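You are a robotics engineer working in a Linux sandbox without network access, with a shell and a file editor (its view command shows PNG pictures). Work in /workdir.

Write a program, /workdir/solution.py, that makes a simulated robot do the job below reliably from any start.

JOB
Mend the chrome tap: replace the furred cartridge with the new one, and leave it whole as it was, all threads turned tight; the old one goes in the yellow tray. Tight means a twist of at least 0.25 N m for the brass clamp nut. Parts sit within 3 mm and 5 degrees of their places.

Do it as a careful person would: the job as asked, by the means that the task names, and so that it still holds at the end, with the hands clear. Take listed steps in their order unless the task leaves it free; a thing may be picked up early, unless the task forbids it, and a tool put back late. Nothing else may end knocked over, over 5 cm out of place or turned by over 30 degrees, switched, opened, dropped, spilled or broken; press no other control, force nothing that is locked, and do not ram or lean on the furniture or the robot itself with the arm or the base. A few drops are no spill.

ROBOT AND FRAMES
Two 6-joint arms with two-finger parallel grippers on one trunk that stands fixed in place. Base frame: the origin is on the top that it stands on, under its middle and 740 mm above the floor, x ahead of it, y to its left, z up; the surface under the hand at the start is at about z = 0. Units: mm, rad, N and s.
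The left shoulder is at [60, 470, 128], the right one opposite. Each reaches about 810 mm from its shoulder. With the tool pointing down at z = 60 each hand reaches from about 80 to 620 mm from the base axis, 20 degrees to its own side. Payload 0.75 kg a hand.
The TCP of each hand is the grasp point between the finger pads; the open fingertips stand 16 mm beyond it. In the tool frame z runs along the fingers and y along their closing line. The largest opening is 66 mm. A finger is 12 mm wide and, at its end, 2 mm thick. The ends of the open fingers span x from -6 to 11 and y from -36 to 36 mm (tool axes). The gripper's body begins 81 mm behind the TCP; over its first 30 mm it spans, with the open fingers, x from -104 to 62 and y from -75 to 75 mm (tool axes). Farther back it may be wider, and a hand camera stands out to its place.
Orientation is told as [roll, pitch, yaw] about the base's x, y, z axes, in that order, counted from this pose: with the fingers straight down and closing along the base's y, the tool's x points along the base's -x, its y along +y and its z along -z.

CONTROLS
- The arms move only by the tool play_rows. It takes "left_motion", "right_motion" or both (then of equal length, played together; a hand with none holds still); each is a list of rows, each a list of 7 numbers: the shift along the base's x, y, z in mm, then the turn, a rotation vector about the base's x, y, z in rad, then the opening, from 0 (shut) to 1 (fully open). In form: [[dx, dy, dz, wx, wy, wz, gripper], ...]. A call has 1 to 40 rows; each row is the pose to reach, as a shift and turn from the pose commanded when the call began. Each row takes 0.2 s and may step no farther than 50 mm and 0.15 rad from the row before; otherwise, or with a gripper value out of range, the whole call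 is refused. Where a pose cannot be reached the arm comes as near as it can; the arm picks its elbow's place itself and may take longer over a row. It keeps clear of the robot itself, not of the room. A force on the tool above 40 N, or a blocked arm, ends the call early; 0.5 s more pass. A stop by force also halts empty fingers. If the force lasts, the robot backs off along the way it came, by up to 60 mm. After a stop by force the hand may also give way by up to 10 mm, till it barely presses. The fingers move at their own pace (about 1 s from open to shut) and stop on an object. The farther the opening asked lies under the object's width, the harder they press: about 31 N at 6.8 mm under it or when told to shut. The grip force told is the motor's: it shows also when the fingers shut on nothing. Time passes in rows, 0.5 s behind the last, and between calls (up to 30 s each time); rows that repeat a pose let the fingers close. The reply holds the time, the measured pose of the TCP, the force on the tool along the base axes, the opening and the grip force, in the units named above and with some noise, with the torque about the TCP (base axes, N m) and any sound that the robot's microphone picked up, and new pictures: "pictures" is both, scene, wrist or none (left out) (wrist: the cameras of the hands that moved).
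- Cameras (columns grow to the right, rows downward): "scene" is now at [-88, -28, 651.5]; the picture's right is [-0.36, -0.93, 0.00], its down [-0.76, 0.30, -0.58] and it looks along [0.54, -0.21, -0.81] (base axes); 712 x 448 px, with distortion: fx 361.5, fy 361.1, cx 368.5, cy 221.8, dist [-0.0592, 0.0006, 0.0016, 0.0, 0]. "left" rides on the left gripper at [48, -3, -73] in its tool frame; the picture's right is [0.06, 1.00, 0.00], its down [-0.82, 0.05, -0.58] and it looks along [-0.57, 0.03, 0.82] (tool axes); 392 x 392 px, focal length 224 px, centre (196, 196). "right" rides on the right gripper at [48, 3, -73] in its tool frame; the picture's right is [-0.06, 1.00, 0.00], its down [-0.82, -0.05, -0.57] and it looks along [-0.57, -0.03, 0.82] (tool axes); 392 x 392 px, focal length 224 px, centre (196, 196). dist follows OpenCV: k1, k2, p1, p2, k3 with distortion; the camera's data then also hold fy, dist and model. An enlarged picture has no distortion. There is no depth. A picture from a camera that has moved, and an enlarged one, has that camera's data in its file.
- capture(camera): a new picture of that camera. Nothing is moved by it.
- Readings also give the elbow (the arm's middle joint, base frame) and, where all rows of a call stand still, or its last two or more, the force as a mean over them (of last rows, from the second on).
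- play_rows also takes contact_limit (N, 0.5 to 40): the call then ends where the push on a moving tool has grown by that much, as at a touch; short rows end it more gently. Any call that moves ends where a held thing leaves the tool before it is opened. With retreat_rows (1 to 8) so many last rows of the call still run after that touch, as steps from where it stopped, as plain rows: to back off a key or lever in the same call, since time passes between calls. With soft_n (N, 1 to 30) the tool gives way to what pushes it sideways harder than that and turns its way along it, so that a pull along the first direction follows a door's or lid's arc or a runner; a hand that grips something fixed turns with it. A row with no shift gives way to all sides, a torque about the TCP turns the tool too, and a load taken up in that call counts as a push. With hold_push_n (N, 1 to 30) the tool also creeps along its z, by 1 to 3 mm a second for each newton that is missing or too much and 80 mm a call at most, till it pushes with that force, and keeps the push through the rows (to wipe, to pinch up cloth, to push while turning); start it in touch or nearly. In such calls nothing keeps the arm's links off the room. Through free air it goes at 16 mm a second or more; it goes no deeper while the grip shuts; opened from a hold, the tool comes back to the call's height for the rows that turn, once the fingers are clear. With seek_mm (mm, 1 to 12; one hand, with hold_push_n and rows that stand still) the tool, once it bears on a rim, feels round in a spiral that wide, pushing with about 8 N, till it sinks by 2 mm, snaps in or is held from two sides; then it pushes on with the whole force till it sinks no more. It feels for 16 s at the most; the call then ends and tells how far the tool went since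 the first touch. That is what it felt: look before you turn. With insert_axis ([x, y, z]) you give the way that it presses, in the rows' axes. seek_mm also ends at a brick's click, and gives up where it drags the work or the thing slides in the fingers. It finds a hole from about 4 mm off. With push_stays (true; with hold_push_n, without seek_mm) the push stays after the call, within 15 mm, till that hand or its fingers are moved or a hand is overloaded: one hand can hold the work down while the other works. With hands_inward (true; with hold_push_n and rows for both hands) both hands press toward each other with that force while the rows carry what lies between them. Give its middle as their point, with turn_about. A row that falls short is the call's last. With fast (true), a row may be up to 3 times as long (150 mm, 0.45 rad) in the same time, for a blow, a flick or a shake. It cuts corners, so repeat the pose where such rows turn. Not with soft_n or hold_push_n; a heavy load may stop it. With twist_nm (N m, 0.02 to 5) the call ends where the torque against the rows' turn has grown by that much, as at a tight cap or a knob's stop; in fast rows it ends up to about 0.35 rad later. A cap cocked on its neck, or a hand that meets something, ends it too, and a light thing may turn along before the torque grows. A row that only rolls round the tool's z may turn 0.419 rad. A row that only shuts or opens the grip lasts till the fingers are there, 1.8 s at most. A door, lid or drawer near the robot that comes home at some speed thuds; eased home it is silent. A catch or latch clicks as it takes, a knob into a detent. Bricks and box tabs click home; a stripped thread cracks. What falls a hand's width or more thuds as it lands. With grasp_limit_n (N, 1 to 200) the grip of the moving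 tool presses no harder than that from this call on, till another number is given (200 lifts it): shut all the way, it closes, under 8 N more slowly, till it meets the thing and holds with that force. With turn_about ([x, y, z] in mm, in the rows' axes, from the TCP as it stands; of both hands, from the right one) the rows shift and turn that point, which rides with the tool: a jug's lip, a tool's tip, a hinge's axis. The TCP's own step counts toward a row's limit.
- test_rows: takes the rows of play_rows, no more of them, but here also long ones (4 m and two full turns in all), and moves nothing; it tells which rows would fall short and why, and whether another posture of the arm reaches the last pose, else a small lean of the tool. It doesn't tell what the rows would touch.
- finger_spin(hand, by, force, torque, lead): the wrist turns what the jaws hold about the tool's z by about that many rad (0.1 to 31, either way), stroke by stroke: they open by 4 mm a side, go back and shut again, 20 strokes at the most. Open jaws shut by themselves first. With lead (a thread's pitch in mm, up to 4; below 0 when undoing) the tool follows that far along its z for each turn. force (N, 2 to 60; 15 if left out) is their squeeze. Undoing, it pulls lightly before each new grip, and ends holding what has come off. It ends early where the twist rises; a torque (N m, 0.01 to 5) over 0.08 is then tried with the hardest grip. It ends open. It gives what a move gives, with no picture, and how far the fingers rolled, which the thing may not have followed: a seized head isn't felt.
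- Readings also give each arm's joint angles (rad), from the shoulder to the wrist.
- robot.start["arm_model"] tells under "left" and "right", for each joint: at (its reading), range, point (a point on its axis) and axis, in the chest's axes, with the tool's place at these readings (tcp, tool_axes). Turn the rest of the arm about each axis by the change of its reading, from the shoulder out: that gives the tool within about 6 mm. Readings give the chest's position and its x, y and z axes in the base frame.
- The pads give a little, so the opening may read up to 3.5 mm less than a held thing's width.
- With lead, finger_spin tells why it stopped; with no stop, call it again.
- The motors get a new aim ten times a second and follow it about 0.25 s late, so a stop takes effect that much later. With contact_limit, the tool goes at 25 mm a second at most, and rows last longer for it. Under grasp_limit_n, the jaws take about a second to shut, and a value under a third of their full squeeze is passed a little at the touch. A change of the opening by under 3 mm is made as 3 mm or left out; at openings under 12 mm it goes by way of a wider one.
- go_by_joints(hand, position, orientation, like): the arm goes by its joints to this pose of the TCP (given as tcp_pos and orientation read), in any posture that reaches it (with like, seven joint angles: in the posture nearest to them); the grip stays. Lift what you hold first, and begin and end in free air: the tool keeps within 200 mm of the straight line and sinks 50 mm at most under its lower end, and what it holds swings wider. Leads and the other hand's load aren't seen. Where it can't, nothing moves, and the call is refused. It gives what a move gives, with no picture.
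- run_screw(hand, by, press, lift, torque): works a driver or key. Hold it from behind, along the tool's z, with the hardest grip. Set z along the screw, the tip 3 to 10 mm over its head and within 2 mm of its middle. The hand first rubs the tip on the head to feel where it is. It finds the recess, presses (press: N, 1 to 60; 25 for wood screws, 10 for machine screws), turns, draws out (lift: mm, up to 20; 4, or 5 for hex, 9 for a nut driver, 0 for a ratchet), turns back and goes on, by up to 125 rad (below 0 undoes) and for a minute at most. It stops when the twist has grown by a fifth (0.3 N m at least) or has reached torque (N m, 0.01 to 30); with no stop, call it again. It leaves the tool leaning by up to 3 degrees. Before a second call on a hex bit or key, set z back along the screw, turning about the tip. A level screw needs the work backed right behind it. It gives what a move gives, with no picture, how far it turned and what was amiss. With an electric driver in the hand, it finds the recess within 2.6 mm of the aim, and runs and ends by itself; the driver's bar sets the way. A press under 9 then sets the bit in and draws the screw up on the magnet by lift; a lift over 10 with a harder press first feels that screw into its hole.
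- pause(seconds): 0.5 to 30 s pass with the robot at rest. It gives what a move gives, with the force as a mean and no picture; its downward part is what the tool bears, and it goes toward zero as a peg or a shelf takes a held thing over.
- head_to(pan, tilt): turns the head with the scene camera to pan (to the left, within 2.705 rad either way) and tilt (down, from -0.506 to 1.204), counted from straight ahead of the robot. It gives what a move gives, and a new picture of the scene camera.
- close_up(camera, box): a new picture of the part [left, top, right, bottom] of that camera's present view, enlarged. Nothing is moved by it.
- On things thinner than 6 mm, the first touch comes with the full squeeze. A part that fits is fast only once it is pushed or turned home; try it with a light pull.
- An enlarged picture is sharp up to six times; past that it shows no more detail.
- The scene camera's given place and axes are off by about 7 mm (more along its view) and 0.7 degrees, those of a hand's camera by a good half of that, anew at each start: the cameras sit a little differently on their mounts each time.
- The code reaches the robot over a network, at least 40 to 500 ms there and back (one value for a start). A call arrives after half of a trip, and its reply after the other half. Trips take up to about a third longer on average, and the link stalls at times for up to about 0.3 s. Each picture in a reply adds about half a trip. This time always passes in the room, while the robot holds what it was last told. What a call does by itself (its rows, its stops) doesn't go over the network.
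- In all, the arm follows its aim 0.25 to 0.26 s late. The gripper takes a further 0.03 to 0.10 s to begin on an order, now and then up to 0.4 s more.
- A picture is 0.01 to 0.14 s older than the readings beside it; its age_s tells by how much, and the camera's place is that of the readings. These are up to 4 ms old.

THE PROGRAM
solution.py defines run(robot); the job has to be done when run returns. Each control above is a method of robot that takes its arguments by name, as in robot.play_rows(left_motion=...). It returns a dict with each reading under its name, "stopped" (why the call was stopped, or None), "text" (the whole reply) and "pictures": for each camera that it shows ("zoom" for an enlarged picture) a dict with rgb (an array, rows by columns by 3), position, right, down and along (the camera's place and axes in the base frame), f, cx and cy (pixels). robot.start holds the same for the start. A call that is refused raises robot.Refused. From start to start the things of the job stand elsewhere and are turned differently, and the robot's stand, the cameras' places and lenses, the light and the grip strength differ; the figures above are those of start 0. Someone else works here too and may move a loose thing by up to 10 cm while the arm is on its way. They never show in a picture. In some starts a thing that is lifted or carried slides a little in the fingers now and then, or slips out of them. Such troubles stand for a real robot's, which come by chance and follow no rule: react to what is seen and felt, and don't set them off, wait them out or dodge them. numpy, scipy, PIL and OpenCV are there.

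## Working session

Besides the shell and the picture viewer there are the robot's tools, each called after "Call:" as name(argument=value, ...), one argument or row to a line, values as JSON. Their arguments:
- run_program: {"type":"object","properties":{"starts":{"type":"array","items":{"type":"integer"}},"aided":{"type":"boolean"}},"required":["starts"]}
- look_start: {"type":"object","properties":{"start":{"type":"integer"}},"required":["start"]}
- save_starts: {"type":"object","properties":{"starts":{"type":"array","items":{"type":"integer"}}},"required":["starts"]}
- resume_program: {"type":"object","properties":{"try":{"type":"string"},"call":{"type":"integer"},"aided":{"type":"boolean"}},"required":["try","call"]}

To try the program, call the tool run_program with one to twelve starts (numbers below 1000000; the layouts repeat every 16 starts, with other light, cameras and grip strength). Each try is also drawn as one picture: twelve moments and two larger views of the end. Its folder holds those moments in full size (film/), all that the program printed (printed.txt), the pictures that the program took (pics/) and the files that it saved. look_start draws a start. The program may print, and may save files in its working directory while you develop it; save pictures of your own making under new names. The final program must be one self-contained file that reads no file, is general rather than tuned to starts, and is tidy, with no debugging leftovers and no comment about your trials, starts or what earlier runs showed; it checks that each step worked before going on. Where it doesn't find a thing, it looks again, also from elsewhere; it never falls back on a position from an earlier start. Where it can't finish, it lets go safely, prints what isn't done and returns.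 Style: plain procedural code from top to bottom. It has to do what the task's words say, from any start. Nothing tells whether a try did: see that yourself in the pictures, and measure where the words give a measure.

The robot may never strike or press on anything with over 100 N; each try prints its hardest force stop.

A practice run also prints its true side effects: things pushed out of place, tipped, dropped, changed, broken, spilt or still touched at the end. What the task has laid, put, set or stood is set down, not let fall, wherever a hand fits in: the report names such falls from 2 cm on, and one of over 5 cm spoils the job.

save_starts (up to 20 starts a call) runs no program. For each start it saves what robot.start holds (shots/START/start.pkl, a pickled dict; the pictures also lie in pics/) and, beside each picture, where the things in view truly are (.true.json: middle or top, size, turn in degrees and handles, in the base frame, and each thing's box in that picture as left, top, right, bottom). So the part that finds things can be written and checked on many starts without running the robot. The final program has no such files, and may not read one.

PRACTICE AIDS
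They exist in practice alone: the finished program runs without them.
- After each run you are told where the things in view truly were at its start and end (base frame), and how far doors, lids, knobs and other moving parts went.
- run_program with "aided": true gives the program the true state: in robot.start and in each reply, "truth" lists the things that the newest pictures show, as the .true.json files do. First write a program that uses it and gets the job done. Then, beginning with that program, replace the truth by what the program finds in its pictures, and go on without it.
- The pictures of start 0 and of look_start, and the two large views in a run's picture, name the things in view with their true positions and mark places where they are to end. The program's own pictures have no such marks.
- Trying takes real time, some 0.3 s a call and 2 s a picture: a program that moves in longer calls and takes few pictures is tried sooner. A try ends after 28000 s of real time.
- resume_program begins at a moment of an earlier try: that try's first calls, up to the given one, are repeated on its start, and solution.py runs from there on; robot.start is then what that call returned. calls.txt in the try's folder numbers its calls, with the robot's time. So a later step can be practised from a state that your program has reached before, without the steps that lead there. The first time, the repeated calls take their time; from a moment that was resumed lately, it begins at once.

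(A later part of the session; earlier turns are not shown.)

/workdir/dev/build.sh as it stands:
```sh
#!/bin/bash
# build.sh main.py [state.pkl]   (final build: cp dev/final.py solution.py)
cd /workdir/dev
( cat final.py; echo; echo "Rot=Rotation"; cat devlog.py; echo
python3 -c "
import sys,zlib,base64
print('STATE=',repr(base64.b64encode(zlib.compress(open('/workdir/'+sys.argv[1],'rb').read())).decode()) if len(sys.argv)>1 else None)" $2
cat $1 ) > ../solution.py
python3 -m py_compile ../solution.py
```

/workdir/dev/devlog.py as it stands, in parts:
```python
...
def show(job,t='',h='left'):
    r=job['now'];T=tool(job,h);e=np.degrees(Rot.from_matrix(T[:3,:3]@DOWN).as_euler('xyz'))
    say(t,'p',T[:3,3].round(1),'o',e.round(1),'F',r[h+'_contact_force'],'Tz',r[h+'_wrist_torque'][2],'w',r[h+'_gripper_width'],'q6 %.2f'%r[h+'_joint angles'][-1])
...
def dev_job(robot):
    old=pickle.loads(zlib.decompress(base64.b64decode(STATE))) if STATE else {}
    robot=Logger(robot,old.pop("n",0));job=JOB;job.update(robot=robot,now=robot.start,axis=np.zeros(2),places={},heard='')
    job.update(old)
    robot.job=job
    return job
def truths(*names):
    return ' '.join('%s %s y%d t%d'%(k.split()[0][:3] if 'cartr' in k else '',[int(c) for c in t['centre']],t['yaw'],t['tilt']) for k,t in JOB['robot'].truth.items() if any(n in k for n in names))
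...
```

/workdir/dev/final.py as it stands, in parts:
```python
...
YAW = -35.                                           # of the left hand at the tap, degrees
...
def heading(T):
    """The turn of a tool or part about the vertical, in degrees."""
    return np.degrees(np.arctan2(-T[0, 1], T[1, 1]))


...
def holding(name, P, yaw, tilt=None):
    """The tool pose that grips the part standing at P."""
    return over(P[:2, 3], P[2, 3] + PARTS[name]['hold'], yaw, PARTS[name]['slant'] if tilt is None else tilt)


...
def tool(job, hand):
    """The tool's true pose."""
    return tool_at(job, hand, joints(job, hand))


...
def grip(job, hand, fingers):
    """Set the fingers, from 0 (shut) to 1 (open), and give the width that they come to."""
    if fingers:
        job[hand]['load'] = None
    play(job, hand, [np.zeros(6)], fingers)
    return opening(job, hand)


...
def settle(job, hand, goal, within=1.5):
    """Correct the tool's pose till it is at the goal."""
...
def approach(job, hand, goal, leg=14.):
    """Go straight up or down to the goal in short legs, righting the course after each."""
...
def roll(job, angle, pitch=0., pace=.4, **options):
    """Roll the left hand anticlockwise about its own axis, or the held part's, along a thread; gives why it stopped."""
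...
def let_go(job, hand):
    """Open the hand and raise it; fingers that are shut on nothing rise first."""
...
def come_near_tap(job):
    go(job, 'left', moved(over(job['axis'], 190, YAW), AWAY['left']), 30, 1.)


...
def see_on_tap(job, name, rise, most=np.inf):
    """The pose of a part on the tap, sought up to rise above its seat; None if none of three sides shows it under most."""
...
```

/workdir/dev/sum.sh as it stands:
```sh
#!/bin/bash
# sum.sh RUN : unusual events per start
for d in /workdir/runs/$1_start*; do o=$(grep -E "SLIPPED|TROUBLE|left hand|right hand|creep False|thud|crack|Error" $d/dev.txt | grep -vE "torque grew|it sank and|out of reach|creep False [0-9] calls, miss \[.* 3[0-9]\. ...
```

```bash
cd /workdir; dev/sum.sh 049; for s in 155 157 151 149; do echo "#### $s"; sed -n '/== turn_home/,$p' runs/049_start$s/dev.txt | grep -E "==|stem|fit lever|held|grip lever|push|heard" | cut -c1-200; done
```

```text
-- 147
303   creep False 9 calls, miss [-0.2  0.5 -6.9] Fz 7.6
-- 148
71 !! stopped in row 1 (left hand): the held thing left the tool; the commanded pose is now the measured one
71 !! SLIPPED the lever slipped out of the fingers
-- 152
561 !! stopped in row 5 (left hand): the held thing left the tool; the commanded pose is now the measured one
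561 !! SLIPPED the lever slipped out of the fingers
-- 153
303   creep False 14 calls, miss [ -0.1  -0.3 -10.5] Fz 3.6
-- 154
70 !! SLIPPED the lever stayed on its stem
#### 155
305 == turn_home
311   fit stem (4, 4, 3) [  0.7  -0.3 148.8] lean [ 1.3 -2. ] yaw 32 seen 0.80 | T new [390, 42, 122] y-147 t0 fur [253, -181, 26] y18 t90
311   stem yaw 122.1
318 push 5  p [  4.    1.1 141.3] o [-0.6 -0.5 22.7] F [9.2, -10.5, 9.5] Tz -0.08 w 16.5 q6 1.31
326   fit stem (4, 4, 3) [ -3.9   1.9 141.8] lean [-0.  -1.9] yaw 38 seen 0.67 | T new [390, 41, 118] y-89 t0 fur [253, -181, 26] y18 t90
326   stem yaw 38.5
335 push 5  p [  1.5  -3.7 144.4] o [ -0.   -0.4 -72.6] F [-1.4, 0.1, 2.4] Tz 0.19 w 16.5 q6 -0.34
343   fit stem (4, 4, 3) [  1.   -0.7 142.3] lean [ 0.8 -0.5] yaw 86 seen 0.79 | T new [390, 41, 118] y-94 t0 fur [253, -181, 26] y18 t90
343   stem yaw 175.9
353 push 5  p [  4.6  -3.2 143.4] o [  0.   -0.2 -31.1] F [7.2, -8.0, 10.8] Tz -0.07 w 16.5 q6 0.38
361   fit stem (4, 4, 3) [ -0.1  -0.1 149.6] lean [ 1.6 -1.2] yaw 2 seen 0.79 | T new [390, 41, 118] y-90 t0 fur [253, -181, 26] y18 t90
361   stem yaw 2.3
371 push 5  p [  4.3  -2.7 141. ] o [  0.2   0.1 -36.9] F [-10.6, 13.2, -0.8] Tz 0.09 w 16.5 q6 0.27
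381   fit stem (4, 4, 3) [  0.5  -0.  143.6] lean [ 0.2 -0.3] yaw 87 seen 0.80 | T new [390, 41, 118] y-92 t0 fur [253, -181, 26] y18 t90
381   stem yaw 176.6
382 == refit ring
382 == find left ring
397   held [6.1 0.1 7.6] yaw -34.8
397 == put_on ring
401   held [6.  0.2 7.8] yaw -34.6
405   held [5.9 0.1 8.1] yaw -35.0
412 push 8  p [  4.   -2.3 138. ] o [ -0.2  -5.5 -35.5] F [7.5, -9.8, 9.7] Tz 0.02 w 30.1 q6 0.31
414   held [6.1 0.1 7.6] yaw -35.8
422 == refit nut
422 == find left nut
437   held [ 3.1 -0.1 -7.3] yaw -34.9
437 == put_on nut
441   held [ 3.  -0.  -7.2] yaw -35.2
445   held [ 3.  -0.  -7.2] yaw -34.7
457 push 8  p [  3.3  -2.2 131.5] o [ -0.4  -9.4 -35.3] F [5.1, -7.0, 10.7] Tz 0.03 w 40.3 q6 0.33
459   held [ 2.5 -0.1 -7.1] yaw -35.5
459 == tighten
466 push 4  p [  0.3   4.8 131. ] o [-0.4  0.9 96.2] F [10.8, -13.7, 6.2] Tz 0.03 w 41.1 q6 2.60
512 == refit shroud
512 == find left shroud
526   held [  0.7   0.1 -14.4] yaw -35.3
526 == put_on shroud
530   held [  0.8   0.1 -14.5] yaw -34.9
534   held [  0.9   0.1 -14.6] yaw -35.2
554 push 8  p [  2.8  -2.7 126.1] o [  0.2  -8.7 -35.3] F [-1.2, 1.0, 13.2] Tz -0.01 w 48.5 q6 0.33
556   held [  0.5   0.2 -14.6] yaw -35.3
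563 == press_home shroud
567 !! heard: snap
567 push 24  p [  2.9  -0.3 156.2] o [ -0.6 -11.6 -35.6] F [-2.0, 2.1, 27.6] Tz 0.03 w 30.1 q6 0.32
574 == refit lever
574 == find left lever
578   fit lever (30, 30, 0) [-92.2 232.3  35. ] lean [ 0. -0.] yaw 0 seen 0.68 | T  [267, 274, 22] y-91 t0
578   fit lever (2, 2, 0) [-92.2 232.3  35. ] lean [ 0. -0.] yaw -0 seen 0.73 | T  [267, 274, 22] y-91 t0
581   fit lever (10, 10, 0) [-92.7 232.7  35. ] lean [ 0. -0.] yaw -0 seen 0.73 | T  [267, 274, 22] y-91 t0
581   fit lever (2, 2, 0) [-92.7 232.7  35. ] lean [ 0. -0.] yaw -0 seen 0.72 | T  [267, 274, 22] y-91 t0
585 grip lever p [-90.2 230.6  30.4] o [ -0.1  -9.8 -34.9] F [-1.1, 1.5, 7.5] Tz -0.03 w 47.0 q6 0.10
588   fit lever (10, 2, 10) [-91.8 231.7  85.1] lean [-1.4  1.2] yaw -2 seen 0.85 | T  [266, 274, 74] y-91 t0
588   held [ 1.8  0.2 -2.7] yaw -1.9
588 == put_on lever
592   fit lever (10, 2, 10) [-26.8  36.1 221.6] lean [-0.5  0.4] yaw -1 seen 0.75 | T  [327, 78, 210] y-89 t2
592   held [ 1.   0.2 -1.3] yaw -0.8
596   fit lever (10, 2, 10) [  0.3  -0.7 202.4] lean [ 1.7 -1.5] yaw 1 seen 0.85 | T  [355, 40, 190] y-88 t3
596   held [ 2.2  0.2 -3.4] yaw 1.0
604 push 8  p [  2.6  -1.6 164.2] o [  0.  -10.6 -34.2] F [7.3, -9.8, 9.9] Tz 0.01 w 47.0 q6 0.35
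606   fit lever (10, 2, 10) [  0.9  -0.2 166.5] lean [-1.6  1.3] yaw -1 seen 0.83 | T  [356, 42, 153] y-90 t1
606   held [ 1.9  0.2 -2.9] yaw -0.5
613   fit lever (0.7, 0.7, 5.3999999999999995) [  0.5  -0.  167.5] lean [ 0. -0.] yaw 2 seen 0.91 | T  [356, 41, 153] y-90 t0
613 == press_home lever
617 push 24  p [  3.9  -2.7 184.3] o [ -0.9 -14.8 -35.8] F [1.7, -1.6, 28.5] Tz -0.04 w 30.1 q6 0.32
622 !! heard: snap
622 push 30  p [  3.9  -3.8 183.3] o [ -0.9 -14.1 -35.8] F [-0.3, 0.2, 35.3] Tz 0.17 w 30.4 q6 0.32
628   fit lever (0.7, 0.7, 3.0) [  0.8  -0.5 166. ] lean [0. 0.] yaw -4 seen 0.93 | T  [356, 44, 152] y-95 t0
629 == clear_hands
#### 157
311 == turn_home
317   fit stem (4, 4, 3) [  1.5  -0.3 145.6] lean [ 0.9 -0.4] yaw 42 seen 0.88 | T new [391, 41, 122] y-47 t0 fur [252, -181, 26] y21 t90
317   stem yaw 42.3
329 push 5  p [  1.7  -4.6 140.5] o [  0.   -0.1 -77.3] F [0.2, 0.1, 4.5] Tz 0.03 w 16.6 q6 -0.38
338   fit stem (4, 4, 3) [  1.9  -0.4 141.7] lean [ 0.9 -0.5] yaw -0 seen 0.82 | T new [391, 41, 118] y-90 t0 fur [252, -181, 26] y21 t90
338   stem yaw -0.2
339 == refit ring
339 == find left ring
354   held [4.6 0.1 7.3] yaw -35.1
354 == put_on ring
358   held [4.5 0.1 7.4] yaw -34.8
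362   held [4.6 0.1 7.3] yaw -34.8
373 push 8  p [  3.5  -1.2 137.5] o [ -0.6  -6.2 -34.8] F [8.1, -10.9, 10.6] Tz 0.0 w 30.1 q6 0.36
375   held [4.6 0.1 7.5] yaw -34.9
386 == refit nut
386 == find left nut
401   held [ 2.5  0.1 -6. ] yaw -35.1
401 == put_on nut
405   held [ 2.5  0.1 -6. ] yaw -35.2
409   held [ 2.5  0.1 -6. ] yaw -35.0
427 push 8  p [  3.6  -1.8 132. ] o [ -0.5  -9.1 -35. ] F [3.9, -6.4, 13.4] Tz 0.01 w 39.8 q6 0.37
429   held [ 2.3 -0.  -6. ] yaw -35.1
429 == tighten
436 push 4  p [  1.1   5.4 130.2] o [-0.   0.2 92.7] F [9.9, -12.9, 6.4] Tz 0.03 w 40.8 q6 2.58
480 == refit shroud
480 == find left shroud
494   held [  1.6  -0.  -16.2] yaw -35.0
494 == put_on shroud
498   held [  1.6  -0.  -16.2] yaw -34.7
502   held [  1.6  -0.  -16.2] yaw -35.3
525 push 8  p [  4.3  -2.6 124.5] o [ -0.6  -8.3 -34.9] F [2.7, -4.0, 15.0] Tz -0.01 w 48.6 q6 0.37
527   held [  1.6   0.  -16.2] yaw -35.0
535 == press_home shroud
540 !! heard: snap
540 push 24  p [  3.5  -2.  156.3] o [ -0.9 -12.  -34.9] F [-0.5, 0.7, 29.8] Tz 0.08 w 30.0 q6 0.37
548 == refit lever
548 == find left lever
552   fit lever (30, 30, 0) [-94.9 233.5  35. ] lean [ 0. -0.] yaw 0 seen 0.70 | T  [260, 273, 22] y-89 t0
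552   fit lever (2, 2, 0) [-94.9 233.5  35. ] lean [ 0. -0.] yaw 1 seen 0.70 | T  [260, 273, 22] y-89 t0
555   fit lever (10, 10, 0) [-95.2 233.6  35. ] lean [ 0. -0.] yaw 0 seen 0.79 | T  [260, 273, 22] y-89 t0
555   fit lever (2, 2, 0) [-95.2 233.7  35. ] lean [ 0. -0.] yaw 0 seen 0.80 | T  [260, 273, 22] y-89 t0
559 grip lever p [-92.4 231.4  30.4] o [ -0.1  -9.8 -34.5] F [-2.4, 2.0, 3.0] Tz -0.03 w 47.0 q6 0.17
562   fit lever (10, 2, 10) [-95.7 234.7  84.2] lean [-1.3  0.7] yaw 0 seen 0.88 | T  [259, 274, 71] y-89 t1
562   held [ 3.1  0.1 -4.9] yaw 0.5
562 == put_on lever
566   fit lever (10, 2, 10) [-29.   37.5 223. ] lean [ 0.6 -0.7] yaw 0 seen 0.82 | T  [326, 78, 210] y-89 t2
566   held [ 3.2  0.2 -4.9] yaw 0.3
570   fit lever (10, 2, 10) [  2.1   0.  198.8] lean [-0.1  0. ] yaw -0 seen 0.84 | T  [357, 41, 186] y-90 t1
570   held [ 3.2  0.1 -4.9] yaw -0.3
578 push 8  p [  3.8  -1.9 162.7] o [ -0.7 -10.3 -35.4] F [7.9, -10.7, 8.8] Tz 0.0 w 47.0 q6 0.36
580   fit lever (10, 2, 10) [  0.7   0.2 166.5] lean [-1.1  1.2] yaw -0 seen 0.90 | T  [356, 41, 153] y-90 t1
580   held [ 3.2  0.1 -5. ] yaw -0.0
586   fit lever (0.7, 0.7, 5.3999999999999995) [  1.   -0.1 166.5] lean [-0.  0.] yaw -0 seen 0.92 | T  [356, 41, 153] y-90 t0
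586 == press_home lever
590 push 24  p [  5.1  -0.5 184.1] o [ -1.3 -14.9 -34.7] F [0.8, -1.1, 29.2] Tz 0.0 w 30.0 q6 0.37
597 !! heard: snap
597 push 30  p [  3.9  -1.1 183.6] o [ -1.5 -15.3 -34.4] F [-0.7, -0.8, 34.8] Tz 0.1 w 30.4 q6 0.38
603   fit lever (0.7, 0.7, 3.0) [  1.   -0.1 165.3] lean [-0.  0.] yaw -3 seen 0.87 | T  [357, 43, 152] y-94 t0
604 == clear_hands
#### 151
297 == turn_home
303   fit stem (4, 4, 3) [ -0.4  -2.  145.3] lean [-1.3 -2.5] yaw 71 seen 0.82 | T new [388, 40, 121] y-110 t3 fur [255, -184, 26] y16 t90
303   stem yaw 161.1
310 push 5  p [  4.6  -1.6 143.5] o [ -0.4  -1.  -16.4] F [9.6, -12.4, 9.2] Tz 0.0 w 16.5 q6 0.63
318   fit stem (4, 4, 3) [  0.5  -0.5 144.7] lean [ 0.2 -0.1] yaw -0 seen 0.84 | T new [389, 41, 118] y-92 t0 fur [255, -184, 26] y16 t90
318   stem yaw -0.4
319 == refit ring
319 == find left ring
334   held [4.3 0.1 7.5] yaw -35.0
334 == put_on ring
338   held [4.1 0.  7.7] yaw -34.7
342   held [4.1 0.1 7.8] yaw -35.0
352 push 8  p [  2.6  -1.5 137.5] o [ -0.6  -5.5 -35. ] F [8.8, -10.0, 10.3] Tz 0.0 w 30.0 q6 0.32
354   held [4.3 0.  7.8] yaw -35.1
362 == refit nut
362 == find left nut
377   held [ 1.8  0.1 -6.5] yaw -35.0
377 == put_on nut
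381   held [ 1.8  0.  -6.5] yaw -35.0
385   held [ 1.9  0.  -6.6] yaw -35.0
405 push 8  p [  2.8  -1.8 131.5] o [ -0.1  -8.4 -35. ] F [2.9, -5.5, 14.0] Tz 0.02 w 40.1 q6 0.33
407   held [ 1.7  0.1 -6.5] yaw -35.0
407 == tighten
414 push 4  p [ -0.    5.  133.4] o [-0.4  0.4 96.1] F [10.5, -12.7, 8.6] Tz -0.02 w 41.0 q6 2.60
461 == refit shroud
461 == find left shroud
475   held [  0.7   0.1 -15.6] yaw -35.0
475 == put_on shroud
479   held [  0.9   0.1 -15.8] yaw -35.0
483   held [  0.8   0.1 -15.6] yaw -35.1
503 push 8  p [  3.3  -2.1 124.6] o [ -0.2  -8.3 -35.1] F [5.7, -8.5, 11.1] Tz 0.03 w 48.5 q6 0.33
505   held [  0.8   0.1 -15.7] yaw -35.1
513 == press_home shroud
517 !! heard: snap
517 push 24  p [  1.6  -0.7 156.3] o [ -0.8 -11.4 -35.2] F [-1.3, 1.3, 29.2] Tz 0.1 w 29.8 q6 0.33
524 == refit lever
524 == find left lever
528   fit lever (30, 30, 0) [-98.7 233.1  35. ] lean [ 0. -0.] yaw 0 seen 0.83 | T  [258, 273, 22] y-88 t0
528   fit lever (2, 2, 0) [-98.7 233.1  35. ] lean [ 0. -0.] yaw 2 seen 0.79 | T  [258, 273, 22] y-88 t0
531   fit lever (10, 10, 0) [-98.7 233.3  35. ] lean [ 0. -0.] yaw 0 seen 0.85 | T  [258, 273, 22] y-88 t0
531   fit lever (2, 2, 0) [-98.7 233.3  35. ] lean [ 0. -0.] yaw 2 seen 0.83 | T  [258, 273, 22] y-88 t0
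535 grip lever p [-95.4 232.4  30. ] o [ -0.3  -9.8 -32.7] F [-0.4, -1.2, 7.4] Tz -0.03 w 46.9 q6 0.16
538   fit lever (10, 2, 10) [-99.6 235.9  87. ] lean [-1.   0.7] yaw 2 seen 0.85 | T  [258, 275, 74] y-87 t0
538   held [ 2.4  0.  -5.2] yaw 2.0
538 == put_on lever
542   fit lever (10, 2, 10) [-28.5  37.8 223.6] lean [ 0.1 -0.2] yaw 0 seen 0.82 | T  [327, 79, 211] y-89 t2
542   held [ 2.5  0.1 -5.2] yaw 0.2
546   fit lever (10, 2, 10) [  2.3  -0.1 199.5] lean [ 0.  -0.1] yaw 0 seen 0.83 | T  [357, 41, 187] y-89 t2
546   held [ 2.4  0.  -5.1] yaw 0.2
557 push 8  p [  2.9  -2.  161.6] o [ -0.4  -9.9 -35.2] F [8.1, -11.3, 10.5] Tz -0.03 w 46.9 q6 0.33
559   fit lever (10, 2, 10) [  0.5   0.1 166.4] lean [-0.8  0.8] yaw -0 seen 0.86 | T  [356, 41, 153] y-90 t0
559   held [ 2.7  0.1 -5.6] yaw -0.3
565   fit lever (0.7, 0.7, 5.3999999999999995) [  0.3  -0.2 166.7] lean [-0. -0.] yaw 0 seen 0.93 | T  [356, 41, 153] y-90 t0
565 == press_home lever
569 !! heard: snap
569 push 24  p [  3.4  -2.1 183.1] o [ -0.8 -14.7 -35.3] F [-0.8, 0.5, 27.6] Tz 0.09 w 30.2 q6 0.33
575   fit lever (0.7, 0.7, 3.0) [  0.6  -0.2 165.5] lean [-0. -0.] yaw -0 seen 0.92 | T  [356, 42, 152] y-91 t0
576 == clear_hands
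#### 149
324 == turn_home
330   fit stem (4, 4, 3) [ -1.6   1.  142.5] lean [ 1.2 -0.1] yaw 35 seen 0.60 | T new [290, -9, 122] y-116 t3 fur [143, -237, 25] y-159 t90
335   fit stem (4, 4, 3) [ -3.8   1.  151. ] lean [-1.6  1. ] yaw 8 seen 0.66 | T new [290, -9, 122] y-116 t3 fur [143, -237, 25] y-159 t90
335   stem yaw 7.8
345 push 5  p [  5.7  -2.9 141.8] o [ -0.3  -0.2 -27.2] F [-4.3, 7.8, 0.3] Tz 0.03 w 16.5 q6 0.64
354   fit stem (4, 4, 3) [  0.6  -0.7 146.4] lean [ 0.5 -0.3] yaw 56 seen 0.82 | T new [289, -8, 122] y-123 t0 fur [143, -237, 25] y-159 t90
354   stem yaw 145.7
361 push 5  p [  3.3   0.7 137.7] o [-1.  -0.1 14.2] F [5.7, -13.3, 9.3] Tz 0.03 w 16.5 q6 1.36
370   fit stem (4, 4, 3) [  1.3  -0.4 142.4] lean [ 0.8 -0.1] yaw 3 seen 0.84 | T new [289, -8, 118] y-88 t0 fur [143, -237, 25] y-159 t90
370   stem yaw 2.6
371 == refit ring
371 == find left ring
386   held [3.4 0.1 7.4] yaw -35.1
386 == put_on ring
390   held [3.2 0.1 7.9] yaw -35.3
394   held [3.3 0.1 7.6] yaw -35.0
411 push 8  p [  2.4  -2.6 136.6] o [ -0.7  -5.4 -35.4] F [-1.5, 1.4, 8.4] Tz 0.05 w 30.0 q6 0.52
413   held [3.4 0.1 7.5] yaw -35.4
422 == refit nut
422 == find left nut
437   held [ 1.3  0.1 -7.8] yaw -34.5
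437 == put_on nut
441   held [ 1.3  0.1 -7.8] yaw -35.2
445   held [ 1.3  0.1 -7.8] yaw -35.4
457 push 8  p [  2.6  -1.6 129.9] o [ -0.6  -9.  -35.5] F [2.4, -9.4, 11.5] Tz -0.01 w 40.3 q6 0.54
459   held [ 0.8 -0.1 -7.6] yaw -35.6
459 == tighten
466 push 4  p [  1.7   4.5 132.9] o [-0.4  0.6 84.8] F [7.9, -14.8, 7.1] Tz -0.02 w 39.9 q6 2.60
508 == refit shroud
508 == find left shroud
522   held [  0.9   0.2 -15.5] yaw -35.3
522 == put_on shroud
526   held [  0.8   0.2 -15.4] yaw -35.0
530   held [  0.8   0.2 -15.4] yaw -35.2
551 push 8  p [  3.2  -3.2 124.5] o [  0.2  -8.3 -35.3] F [1.9, -2.4, 14.1] Tz -0.01 w 48.5 q6 0.54
553   held [  0.5   0.2 -15.5] yaw -35.3
562 == press_home shroud
566 !! heard: snap
566 push 24  p [  3.8  -1.1 155.5] o [ -1.6 -11.3 -35.2] F [-1.1, 1.6, 28.5] Tz 0.07 w 30.4 q6 0.54
574 == refit lever
574 == find left lever
578   fit lever (30, 30, 0) [-94.  231.9  35. ] lean [ 0. -0.] yaw 0 seen 0.73 | T  [162, 223, 22] y-89 t0
578   fit lever (2, 2, 0) [-94.  231.9  35. ] lean [ 0. -0.] yaw 1 seen 0.71 | T  [162, 223, 22] y-89 t0
581   fit lever (10, 10, 0) [-94. 232.  35.] lean [ 0. -0.] yaw 0 seen 0.76 | T  [162, 223, 22] y-89 t0
581   fit lever (2, 2, 0) [-93.9 232.   35. ] lean [ 0. -0.] yaw 2 seen 0.79 | T  [162, 223, 22] y-89 t0
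585 grip lever p [-90.8 230.   29.7] o [  0.3  -9.8 -34.3] F [-0.2, -2.1, 6.9] Tz -0.01 w 46.9 q6 0.65
588   fit lever (10, 2, 10) [-93.7 233.8  85.3] lean [-0.6  0.4] yaw 1 seen 0.88 | T  [161, 225, 73] y-88 t0
588   held [ 2.7  0.3 -5.4] yaw 1.1
588 == put_on lever
592   fit lever (10, 2, 10) [-26.9  37.8 224.3] lean [ 0.3 -1.1] yaw 0 seen 0.93 | T  [227, 30, 211] y-90 t2
592   held [ 2.8  0.3 -5.4] yaw 0.2
596   fit lever (10, 2, 10) [  1.6  -1.1 195.2] lean [ 0.1 -0. ] yaw -0 seen 0.91 | T  [256, -9, 183] y-90 t1
596   held [ 2.8  0.3 -5.4] yaw -0.1
614 push 8  p [  4.5  -3.7 161.2] o [  0.4  -9.2 -35.2] F [4.7, -10.2, 13.7] Tz -0.01 w 46.9 q6 0.54
616   fit lever (10, 2, 10) [  2.3  -1.1 166.7] lean [-0.1  0.4] yaw 0 seen 0.90 | T  [256, -9, 153] y-90 t0
616   held [ 2.9  0.3 -5.4] yaw 0.1
622   fit lever (0.7, 0.7, 5.3999999999999995) [  1.3  -0.8 166.4] lean [0. 0.] yaw 1 seen 0.89 | T  [256, -9, 153] y-89 t0
622 == press_home lever
626 !! heard: snap
626 push 24  p [  2.8  -1.8 183. ] o [ -1.9 -13.9 -35.2] F [-0.8, -1.1, 31.3] Tz 0.12 w 30.7 q6 0.55
632   fit lever (0.7, 0.7, 3.0) [  1.2  -0.7 165.2] lean [0. 0.] yaw 0 seen 0.88 | T  [256, -8, 152] y-90 t0
633 == clear_hands
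```

```bash
cd /workdir; cat dev/tr.py; cat dev/lg.py; ls runs | sed 's/_start.*//' | uniq -c | tail -30; df -h /workdir | tail -1
```

```text
import sys
from an import *
L=load(sys.argv[1]);a,b=int(sys.argv[2]),int(sys.argv[3])
for d in L:
    t=d['r'].get('truth')
    if a<=d['n']<=b and t and d['r'].get('pics'):
        print(d['n'],[(x['name'][-9:],x['centre'],x['yaw'],x['tilt']) for x in t if 'centre' in x and any(k in x['name'] for k in sys.argv[4:])])
import sys
from an import *
L=load(sys.argv[1]);a,b=int(sys.argv[2]),int(sys.argv[3]);h=sys.argv[4] if len(sys.argv)>4 else 'left'
for d in L:
    if a<=d['n']<=b:
        r=d['r'];kw=dict(d['kw']);m=kw.pop(h+'_motion',None)
        if h+'_tcp_pos' not in r or d['call']!='play_rows': print(d['n'],d['call']);continue
        T=np.array(d['x'][h]);e=np.degrees(Rot.from_matrix(T[:3,:3]@R0).as_euler('xyz'))
        print(d['n'],'cmd',None if m is None else (len(m),np.round(m[-1],2).tolist()),kw if m else '','->',T[:3,3].round(1),e.round(1),'F',r[h+'_contact_force'],'Tz',r[h+'_wrist_torque'][2],'w',r[h+'_gripper_width'],'q6',r[h+'_joint angles'][-1],(r['stopped'] or '')[:60])
      1 020
      1 021
      1 022
      1 023
      1 024
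      1 025
      4 026
     12 027
      1 028
      1 029
      1 030
     12 031
      1 032
      4 033
      1 034
     12 035
      1 036
      1 037
      1 038
     12 039
     12 040
      1 041
      1 042
      1 043
      1 044
      1 045
     12 046
      1 047
      1 048
     12 049
/dev/vda        252G   11G   71G  14% /
```

```bash
cd /workdir; for r in 035 039 040 046 049; do for d in runs/${r}_start*; do python3 - $d <<'E'
import sys,re
t=open(sys.argv[1]+'/dev.txt').read().split('\n')
i=[k for k,l in enumerate(t) if '== press_home lever' in l]
if not i: print(sys.argv[1],'none'); sys.exit()
i=i[-1]
before=[l for l in t[:i] if 'fit lever' in l][-1]
after=[l for l in t[i:] if 'fit lever' in l]
push=[l for l in t[i:] if ' push ' in l]
st=[l for l in t[:i] if 'fit stem' in l][-1]
g=lambda l:(re.search(r'yaw (-?\d+)',l).group(1),re.findall(r' y(-?\d+) t',l)[:1])
print(sys.argv[1][5:],'cart',re.findall(r'new \[.*?\] y(-?\d+)',st),'before',g(before),'after',g(after[-1]) if after else None,[re.search(r'push (\d+).* p (\[.*?\]).*Tz (\S+)',l).groups() for l in push])
E
done; done
```

```text
035_start100 cart ['-89'] before ('-0', ['-91']) after ('2', ['-89']) [('24', '[  3.2  -3.7 183.2]', '0.0')]
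035_start101 cart ['-90'] before ('-0', ['-91']) after ('-0', ['-92']) [('24', '[  4.4  -2.9 181.6]', '0.07')]
035_start102 cart ['-91'] before ('1', ['-90']) after ('0', ['-90']) [('24', '[  4.8  -2.9 182.5]', '0.03')]
035_start103 cart ['-91'] before ('0', ['-91']) after ('-1', ['-91']) [('24', '[  3.3  -3.2 183.3]', '0.06')]
035_start104 cart ['-93'] before ('0', ['-90']) after ('0', ['-90']) [('24', '[  3.8  -2.1 181.8]', '-0.02')]
035_start105 cart ['-89'] before ('1', ['-91']) after ('1', ['-91']) [('24', '[  4.4  -1.  183.4]', '0.02')]
035_start106 cart ['90'] before ('0', ['-91']) after ('0', ['-91']) [('24', '[  3.   -2.2 183.6]', '0.07')]
runs/035_start107 none
035_start108 cart ['90'] before ('-1', ['-91']) after ('-1', ['-91']) [('24', '[  5.1  -1.8 182.3]', '0.03')]
035_start109 cart ['-90'] before ('-0', ['-91']) after ('-0', ['-91']) [('24', '[  2.8  -2.  182.5]', '0.0')]
035_start110 cart ['-94'] before ('1', ['-90']) after ('0', ['-90']) [('24', '[  3.1  -4.3 182.3]', '0.01')]
035_start111 cart ['-90'] before ('-0', ['-91']) after ('-0', ['-91']) [('24', '[  1.8   0.4 182.5]', '0.01')]
039_start112 cart ['89'] before ('-0', ['-91']) after ('-0', ['-92']) [('24', '[  3.9  -2.  182.1]', '0.03')]
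039_start113 cart ['-90'] before ('-1', ['-92']) after ('-1', ['-92']) [('24', '[  3.7  -1.8 183.7]', '-0.03')]
039_start114 cart ['88'] before ('0', ['-90']) after ('0', ['-90']) [('24', '[  3.7  -2.2 183.6]', '0.09')]
runs/039_start115 none
039_start116 cart ['-91'] before ('0', ['-90']) after ('0', ['-90']) [('24', '[  4.   -3.7 183.4]', '-0.04')]
039_start117 cart ['-89'] before ('0', ['-91']) after ('-0', ['-91']) [('24', '[  3.8  -3.5 181.8]', '0.03')]
039_start118 cart ['-91'] before ('-0', ['-91']) after ('-1', ['-91']) [('24', '[  3.3  -1.8 181.9]', '0.04')]
039_start119 cart ['-91'] before ('0', ['-91']) after ('0', ['-91']) [('24', '[  4.2  -2.7 182.6]', '0.04')]
039_start120 cart ['-91'] before ('0', ['-90']) after ('1', ['-90']) [('24', '[  4.4  -2.9 181. ]', '0.04')]
039_start121 cart ['-89'] before ('1', ['-90']) after ('1', ['-90']) [('24', '[  2.8   0.5 182.6]', '-0.02')]
039_start122 cart ['89'] before ('0', ['-91']) after ('0', ['-91']) [('24', '[  3.1  -3.4 183.5]', '0.04')]
039_start123 cart ['-90'] before ('1', ['-89']) after ('1', ['-89']) [('24', '[  2.   -2.1 182.1]', '0.07')]
040_start115 cart ['-90'] before ('0', ['-91']) after ('0', ['-91']) [('24', '[  3.7  -3.8 183.3]', '0.0')]
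040_start124 cart ['91'] before ('0', ['-91']) after ('0', ['-91']) [('24', '[  3.4  -3.2 182.5]', '0.06')]
040_start125 cart ['-87'] before ('2', ['-89']) after ('2', ['-89']) [('24', '[  1.8  -1.1 184. ]', '0.02')]
040_start126 cart ['-88'] before ('0', ['-90']) after ('-0', ['-92']) [('24', '[  0.6  -0.5 184.7]', '0.18'), ('30', '[  4.   -2.7 175.6]', '0.11')]
040_start127 cart ['-89'] before ('1', ['-90']) after ('1', ['-90']) [('24', '[  0.4   1.7 182.7]', '0.09')]
040_start128 cart ['90'] before ('-0', ['-91']) after ('-0', ['-91']) [('24', '[  3.9  -2.7 182.3]', '0.05')]
040_start129 cart ['-90'] before ('-0', ['-90']) after ('-0', ['-90']) [('24', '[  3.   -0.7 182.7]', '-0.02')]
040_start130 cart ['88'] before ('-0', ['-91']) after ('0', ['-91']) [('24', '[  3.2  -3.1 184. ]', '0.11')]
040_start131 cart ['-89'] before ('0', ['-91']) after ('0', ['-91']) [('24', '[  4.8  -2.8 182.3]', '0.0')]
040_start132 cart ['-89'] before ('3', ['-87']) after ('2', ['-89']) [('24', '[  2.9  -0.7 181.9]', '0.0')]
040_start133 cart ['-90'] before ('1', ['-90']) after ('0', ['-90']) [('24', '[  3.3  -4.1 181.8]', '0.03')]
runs/040_start134 none
046_start134 cart ['-89'] before ('1', ['-90']) after ('0', ['-90']) [('24', '[  3.   -1.1 182.7]', '0.08')]
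046_start135 cart ['-91'] before ('3', ['-87']) after ('3', ['-87']) [('24', '[  3.1  -2.3 183.6]', '0.12')]
046_start136 cart ['-91'] before ('0', ['-90']) after ('-0', ['-91']) [('24', '[  3.2  -0.9 183.9]', '-0.03'), ('30', '[  4.2  -2.5 183.3]', '0.21')]
046_start137 cart ['-90'] before ('0', ['-89']) after ('0', ['-90']) [('24', '[  1.7  -1.5 183.7]', '0.08')]
046_start138 cart ['90'] before ('1', ['-90']) after ('0', ['-90']) [('24', '[  3.2  -1.4 183.7]', '0.1')]
046_start139 cart ['-90'] before ('2', ['-87']) after ('2', ['-88']) [('24', '[  4.1  -0.8 182.9]', '0.14')]
046_start140 cart ['90'] before ('1', ['-90']) after ('-0', ['-91']) [('24', '[  5.   -0.8 183. ]', '0.12')]
046_start141 cart ['-91'] before ('1', ['-90']) after ('-0', ['-90']) [('24', '[  3.   -0.6 184.1]', '0.08')]
046_start142 cart ['-90'] before ('1', ['-90']) after ('-0', ['-91']) [('24', '[  4.7  -1.2 184.4]', '0.11')]
046_start143 cart ['-89'] before ('3', ['-87']) after ('2', ['-88']) [('24', '[  3.4  -0.9 183.9]', '0.09')]
046_start144 cart ['90'] before ('1', ['-90']) after ('1', ['-90']) [('24', '[  4.3  -2.4 183.2]', '0.06')]
046_start145 cart ['-93'] before ('-2', ['-92']) after ('-2', ['-92']) [('24', '[  3.7  -0.4 183.1]', '0.12')]
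049_start146 cart ['90'] before ('0', ['-90']) after ('-1', ['-91']) [('24', '[  2.5  -2.6 183.1]', '0.12')]
049_start147 cart ['-89'] before ('0', ['-90']) after ('0', ['-91']) [('24', '[  3.1  -1.8 183.7]', '0.13')]
049_start148 cart ['-89'] before ('1', ['-89']) after ('0', ['-90']) [('24', '[  2.8  -0.9 183.4]', '0.06')]
049_start149 cart ['-88'] before ('1', ['-89']) after ('0', ['-90']) [('24', '[  2.8  -1.8 183. ]', '0.12')]
049_start150 cart ['-92'] before ('2', ['-89']) after ('-0', ['-90']) [('24', '[  3.9  -1.1 183.4]', '0.09')]
049_start151 cart ['-92'] before ('0', ['-90']) after ('-0', ['-91']) [('24', '[  3.4  -2.1 183.1]', '0.09')]
049_start152 cart ['-91'] before ('2', ['-90']) after ('1', ['-90']) [('24', '[  2.9  -1.6 183.1]', '0.11')]
049_start153 cart ['-89'] before ('1', ['-90']) after ('1', ['-90']) [('24', '[  3.   -1.6 184.8]', '0.1')]
049_start154 cart ['90'] before ('1', ['-89']) after ('0', ['-90']) [('24', '[  3.9  -1.3 183.8]', '-0.01'), ('30', '[  3.9  -1.2 183.3]', '0.15')]
049_start155 cart ['-92'] before ('2', ['-90']) after ('-4', ['-95']) [('24', '[  3.9  -2.7 184.3]', '-0.04'), ('30', '[  3.9  -3.8 183.3]', '0.17')]
049_start156 cart ['90'] before ('2', ['-90']) after ('1', ['-90']) [('24', '[  3.6  -0.2 183.5]', '0.14')]
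049_start157 cart ['-90'] before ('-0', ['-90']) after ('-3', ['-94']) [('24', '[  5.1  -0.5 184.1]', '0.0'), ('30', '[  3.9  -1.1 183.6]', '0.1')]
```

```bash
cd /workdir/dev; python3 lg.py 049_start155 606 632; python3 tr.py 049_start155 600 632 lever cartr shroud body; cat e20.py; ls ../runs/049_start155/state*
```

```text
606 close_up
607 cmd (1, [0.0, 0.0, 0.0, 0.0, 0.0, 0.0, 1.0]) {} -> [  1.9  -0.7 161.8] [  0.1 -10.3 -34.3] F [2.2, -3.9, 3.4] Tz -0.01 w 65.9 q6 0.351 
608 cmd (3, [0.31, -0.61, 18.06, -0.0, -0.0, -0.0, 1.0]) {} -> [  2.   -0.5 176.4] [  0.1 -10.4 -34.1] F [-5.3, 8.3, -4.3] Tz -0.01 w 65.9 q6 0.351 
609 cmd (2, [-0.04, -0.33, 13.48, 0.0, -0.0, -0.01, 1.0]) {} -> [  2.4  -1.1 194.1] [  0.  -10.9 -34.1] F [-8.3, 11.6, -5.2] Tz 0.04 w 65.9 q6 0.347 
610 cmd (1, [-0.7, 0.6, -4.85, 0.01, 0.01, -0.0, 1.0]) {} -> [  2.1  -1.9 191.5] [ -0.1 -10.5 -34.5] F [-1.9, 2.4, 1.1] Tz 0.02 w 65.9 q6 0.34 
611 cmd (2, [2.87, -0.68, -0.57, 0.09, 0.14, -0.04, 1.0]) {} -> [  3.5  -1.2 185.9] [  0.2  -0.2 -35. ] F [-10.8, 14.1, -5.5] Tz 0.03 w 65.9 q6 0.307 
612 pause
613 close_up
614 cmd (5, [1.11, 0.49, 11.99, -0.1, -0.15, 0.02, 1.0]) {} -> [  6.4  -1.3 187. ] [  0.3  -9.2 -35.1] F [10.9, -14.1, 4.4] Tz -0.01 w 65.9 q6 0.318 
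615 cmd (2, [-2.76, -1.28, 6.75, -0.01, -0.01, 0.0, 1.0]) {} -> [  4.5  -2.7 192. ] [  0.3 -10.  -35.1] F [7.0, -8.8, -0.5] Tz -0.02 w 65.9 q6 0.325 
616 cmd (1, [0.0, 0.0, 0.0, 0.0, 0.0, 0.0, 0.45]) {} -> [  4.2  -2.9 192.4] [  0.3 -10.  -35.1] F [6.4, -8.4, -0.4] Tz -0.02 w 30.1 q6 0.325 
617 cmd (12, [0.0, 0.0, 0.0, 0.0, 0.0, 0.0, 0.45]) {'hold_push_n': 24, 'insert_axis': [0.005369092725363731, -0.0004056625493935417, -0.9999855040355348]} -> [  3.9  -2.7 184.3] [ -0.9 -14.8 -35.8] F [1.7, -1.6, 28.5] Tz -0.04 w 30.1 q6 0.319 
618 cmd (3, [-0.06, -0.33, 14.51, 0.06, 0.06, 0.0, 0.45]) {} -> [  4.5  -3.1 184. ] [  0.2  -9.4 -34.8] F [-3.8, 5.3, 7.9] Tz 0.02 w 30.1 q6 0.328 
619 cmd (2, [-0.29, 0.1, 16.44, -0.02, -0.01, -0.01, 0.45]) {} -> [  2.5  -1.5 184.6] [  0.3  -8.5 -34.6] F [-2.9, 3.5, 0.5] Tz 0.01 w 30.1 q6 0.33 
620 cmd (2, [1.44, -0.88, 15.16, -0.03, -0.03, -0.01, 0.45]) {} -> [  4.   -3.2 191.8] [  0.1  -9.4 -35. ] F [4.6, -4.9, 0.3] Tz 0.01 w 30.1 q6 0.323 
621 cmd (1, [0.0, 0.0, 0.0, 0.0, 0.0, 0.0, 0.45]) {} -> [  4.   -3.3 192. ] [  0.1  -9.5 -35.1] F [2.0, -1.9, -1.6] Tz -0.01 w 30.1 q6 0.323 
622 cmd (12, [0.0, 0.0, 0.0, 0.0, 0.0, 0.0, 0.45]) {'hold_push_n': 30, 'insert_axis': [0.005225385708189649, -0.0010653091620500567, -0.9999857801291926]} -> [  3.9  -3.8 183.3] [ -0.9 -14.1 -35.8] F [-0.3, 0.2, 35.3] Tz 0.17 w 30.4 q6 0.319 
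623 cmd (2, [-0.07, 0.86, 15.61, 0.05, 0.05, 0.0, 0.45]) {} -> [  4.6  -4.7 183.1] [  0.1  -9.7 -35.9] F [-3.6, 4.1, 12.1] Tz -0.05 w 30.1 q6 0.311 
624 cmd (2, [-0.39, 1.75, 17.55, -0.01, -0.01, 0.01, 0.45]) {} -> [  3.4  -2.3 183.4] [ -0.1  -8.3 -34.3] F [-0.5, 3.1, 1.9] Tz -0.02 w 30.1 q6 0.333 
625 cmd (2, [0.18, 0.16, 18.4, -0.03, -0.04, -0.01, 0.45]) {} -> [  4.2  -1.  184.2] [  0.6  -8.3 -34.7] F [7.4, -10.8, 0.6] Tz -0.01 w 30.1 q6 0.33 
626 cmd (2, [-1.29, -1.96, -6.29, 0.08, 0.14, -0.03, 1.0]) {} -> [  1.1  -2.9 189.8] [ -0.3  -0.5 -35.3] F [-11.6, 12.6, -6.0] Tz 0.08 w 65.9 q6 0.302 
627 pause
628 close_up
629 cmd (5, [-31.61, 40.17, 39.97, -0.02, -0.02, 0.01, 1.0]) {} -> [-28.   34.8 222.9] [ -0.7  -1.  -35.5] F [11.9, -14.4, 5.2] Tz -0.03 w 65.9 q6 0.3 
630 cmd (1, [0.0, 0.0, 0.0, 0.0, 0.0, 0.0, 1.0]) {} -> [-28.1  35.  222.6] [ -0.7  -0.9 -35.4] F [11.2, -14.5, 5.5] Tz -0.03 w 65.9 q6 0.3 
631 cmd (8, [-103.27, 192.95, -4.28, 0.02, -0.02, -0.15, 1.0]) {} -> [-129.4  231.1  231.5] [ -0.7  -0.9 -45.1] F [5.6, -3.5, 2.6] Tz 0.06 w 65.9 q6 -0.016 
632 cmd None  -> [-129.8  232.5  230.8] [ -0.8  -0.8 -45.2] F [6.2, -5.9, 2.1] Tz 0.04 w 65.9 q6 -0.021 
606 [('cartridge', [389.0, 42.0, 118.0], -92.0, 0), ('me shroud', [389.0, 41.0, 120.0], -88.0, 0), ('tap lever', [356.0, 42.0, 153.0], -90.0, 1), ('cartridge', [253.0, -181.0, 26.0], 18.0, 90), (' tap body', [343.0, 41.0, 62.0], -90.0, 0)]
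613 [('cartridge', [389.0, 42.0, 118.0], -92.0, 0), ('me shroud', [389.0, 41.0, 120.0], -88.0, 0), ('tap lever', [356.0, 41.0, 153.0], -90.0, 0), ('cartridge', [253.0, -181.0, 26.0], 18.0, 90), (' tap body', [343.0, 41.0, 62.0], -90.0, 0)]
628 [('cartridge', [390.0, 41.0, 118.0], -92.0, 0), ('me shroud', [389.0, 41.0, 120.0], -88.0, 0), ('tap lever', [356.0, 44.0, 152.0], -95.0, 0), ('cartridge', [253.0, -181.0, 26.0], 18.0, 90), (' tap body', [343.0, 41.0, 62.0], -90.0, 0)]
def run(robot):
    job=dev_job(robot)
    job['left']['grip']=0.;job['left']['axis']=read_pose(job,'left')[:3,2]
    take_hold(job,'left','nut',upright(job['axis'],135.7))
    print(nut_lifts(job),part_at(job,'left')[:3,3],truths('nut'))
../runs/049_start155/state_108.pkl
../runs/049_start155/state_123.pkl
../runs/049_start155/state_174.pkl
../runs/049_start155/state_189.pkl
../runs/049_start155/state_212.pkl
../runs/049_start155/state_225.pkl
../runs/049_start155/state_252.pkl
../runs/049_start155/state_266.pkl
../runs/049_start155/state_281.pkl
../runs/049_start155/state_305.pkl
../runs/049_start155/state_382.pkl
../runs/049_start155/state_397.pkl
../runs/049_start155/state_422.pkl
../runs/049_start155/state_437.pkl
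../runs/049_start155/state_459.pkl
../runs/049_start155/state_512.pkl
../runs/049_start155/state_526.pkl
../runs/049_start155/state_563.pkl
../runs/049_start155/state_574.pkl
../runs/049_start155/state_58.pkl
../runs/049_start155/state_588.pkl
../runs/049_start155/state_613.pkl
../runs/049_start155/state_629.pkl
../runs/049_start155/state_73.pkl
../runs/049_start155/state_87.pkl
```

```bash
cd /workdir/dev; cat > e21.py <<'E'
def run(robot):
    job=dev_job(robot)
    come_near_tap(job)
    for k in range(3):
        P=see_on_tap(job,'lever',5,3)
        print('seen',P[:3,3].round(1),round(heading(P),1),truths('lever','cartr'))
        off=heading(P) if k!=1 else heading(P)-8
        goal=holding('lever',P,YAW)
        approach(job,'left',goal); settle(job,'left',goal,1.2)
        w=grip(job,'left',0); show(job,'grip')
        h0=heading(tool(job,'left'))
        print(roll(job,np.radians(-off),pace=.05), 'rolled',heading(tool(job,'left'))-h0, job['now']['left_wrist_torque'])
        let_go(job,'left')
    P=see_on_tap(job,'lever',5,3)
    print('seen',P[:3,3].round(1),round(heading(P),1),truths('lever','cartr'))
E
./build.sh e21.py runs/049_start155/state_629.pkl; python3 - <<'E'
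import json
for l in open('/workdir/runs/049_start155/log.jsonl'):
    d=json.loads(l)
    if d['n'] in (617,622): print(d['r']['text'])
E
```

```text
clock: 715.1
left_tcp_pos: [387.2, 34.9, 186.6]
left_orientation: [-0.108, -0.272, -0.583]
left_contact_force: [1.7, -1.6, 28.5]
left_mean force: [5.28, -6.58, 16.32]
left_wrist_torque: [0.72, 0.28, -0.04]
left_gripper_width: 30.1
left_grasp_force: 0.5
left_joint angles: [0.92, 0.463, 0.0, 1.084, 0.016, 1.306, 0.319]
left_elbow: [173.0, 320.8, 370.2]
right_tcp_pos: [254.3, -290.2, 247.7]
right_orientation: [-0.007, -0.061, 0.534]
right_contact_force: [0.0, 0.6, 0.3]
right_mean force: [-0.01, -0.03, 0.09]
right_wrist_torque: [0.03, -0.01, 0.02]
right_gripper_width: 65.9
right_grasp_force: 0.0
right_joint angles: [0.763, -0.347, 0.0, 1.862, -0.021, 1.571, 0.229]
right_elbow: [26.9, -502.1, 430.1]
left joints allow a turn about the tool's z of: [3.316, -2.618]
chest position: [-0.1, -0.0, 128.0]
chest axes: [[1.0, 0.0, 0.0003], [0.0, 1.0, 0.0], [-0.0003, 0.0, 1.0]]
head pan, tilt: [-0.002, 0.949]
clock: 722.1
left_tcp_pos: [387.2, 33.7, 185.5]
left_orientation: [-0.108, -0.26, -0.585]
left_contact_force: [-0.3, 0.2, 35.3]
left_mean force: [2.96, -3.94, 21.09]
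left_wrist_torque: [1.15, 0.16, 0.17]
left_gripper_width: 30.4
left_grasp_force: 1.5
left_joint angles: [0.922, 0.476, 0.0, 1.061, 0.019, 1.326, 0.319]
left_elbow: [175.1, 318.1, 367.2]
right_tcp_pos: [254.3, -290.2, 247.7]
right_orientation: [-0.007, -0.061, 0.534]
right_contact_force: [0.0, -0.3, 1.3]
right_mean force: [-0.06, 0.03, -0.12]
right_wrist_torque: [0.0, 0.01, 0.01]
right_gripper_width: 65.9
right_grasp_force: 0.0
right_joint angles: [0.763, -0.347, 0.0, 1.862, -0.021, 1.571, 0.229]
right_elbow: [26.9, -502.1, 430.1]
left joints allow a turn about the tool's z of: [3.316, -2.618]
chest position: [-0.1, -0.0, 128.0]
chest axes: [[1.0, 0.0, 0.0005], [0.0, 1.0, 0.0], [-0.0005, 0.0, 1.0]]
head pan, tilt: [-0.002, 0.949]
heard: snap
```

Call:
resume_program(
  try="049_start155",
  call=629,
  aided=true,
)

```text
start 155: the program ran to its end; ended at 769 s after 38 calls; force stops 0; side effects: none; picture: runs/050_start155/film.png
truly, at the start (base frame, mm): new cartridge middle [486.0, -128.0, 49.0], turned -165.0 degrees; chrome shroud middle [390.0, 40.0, 120.0], turned -90.0 degrees; chrome tap lever middle [357.0, 40.0, 152.0], turned -90.0 degrees; yellow tray top [250.0, -175.0, 13.0], turned -90.0 degrees; yellow tray middle [250.0, -175.0, 24.0], turned -90.0 degrees; mixer tap body middle [344.0, 40.0, 62.0], turned -90.0 degrees; plumbing job board middle [350.0, 40.0, 14.0], turned -90.0 degrees; tap leaflet middle [620.0, 40.0, 133.0], turned -90.0 degrees
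truly, at the end (base frame, mm): chrome shroud middle [389.0, 41.0, 120.0], turned -88.0 degrees; chrome tap lever middle [356.0, 44.0, 152.0], turned -95.0 degrees; furred cartridge middle [253.0, -181.0, 26.0], turned 18.0 degrees; yellow tray top [250.0, -175.0, 13.0], turned -90.0 degrees; mixer tap body middle [343.0, 41.0, 62.0], turned -90.0 degrees; plumbing job board middle [350.0, 40.0, 14.0], turned -90.0 degrees; tap leaflet middle [620.0, 40.0, 133.0], turned -90.0 degrees; yellow tray middle [250.0, -175.0, 24.0], turned -90.0 degrees
seen [  0.4  -0.1 166.1] -4.2 new [390, 41, 118] y-92 t0  [356, 44, 152] y-95 t0
 rolled 0.5805269307977028 [-0.3, -0.23, -0.5]
seen [  0.7  -0.4 166.2] -3.6 new [390, 41, 118] y-92 t0  [356, 44, 152] y-95 t0
 rolled 8.839177691657937 [-0.09, -0.32, -0.34]
seen [  0.5  -0.3 165.9] -3.9 new [389, 41, 118] y-92 t0  [356, 44, 152] y-95 t0
 rolled 0.6065119237397667 [0.18, 0.29, -0.61]
seen [  0.6  -0.3 166. ] -3.6 new [389, 41, 118] y-92 t0  [356, 44, 152] y-95 t0
```

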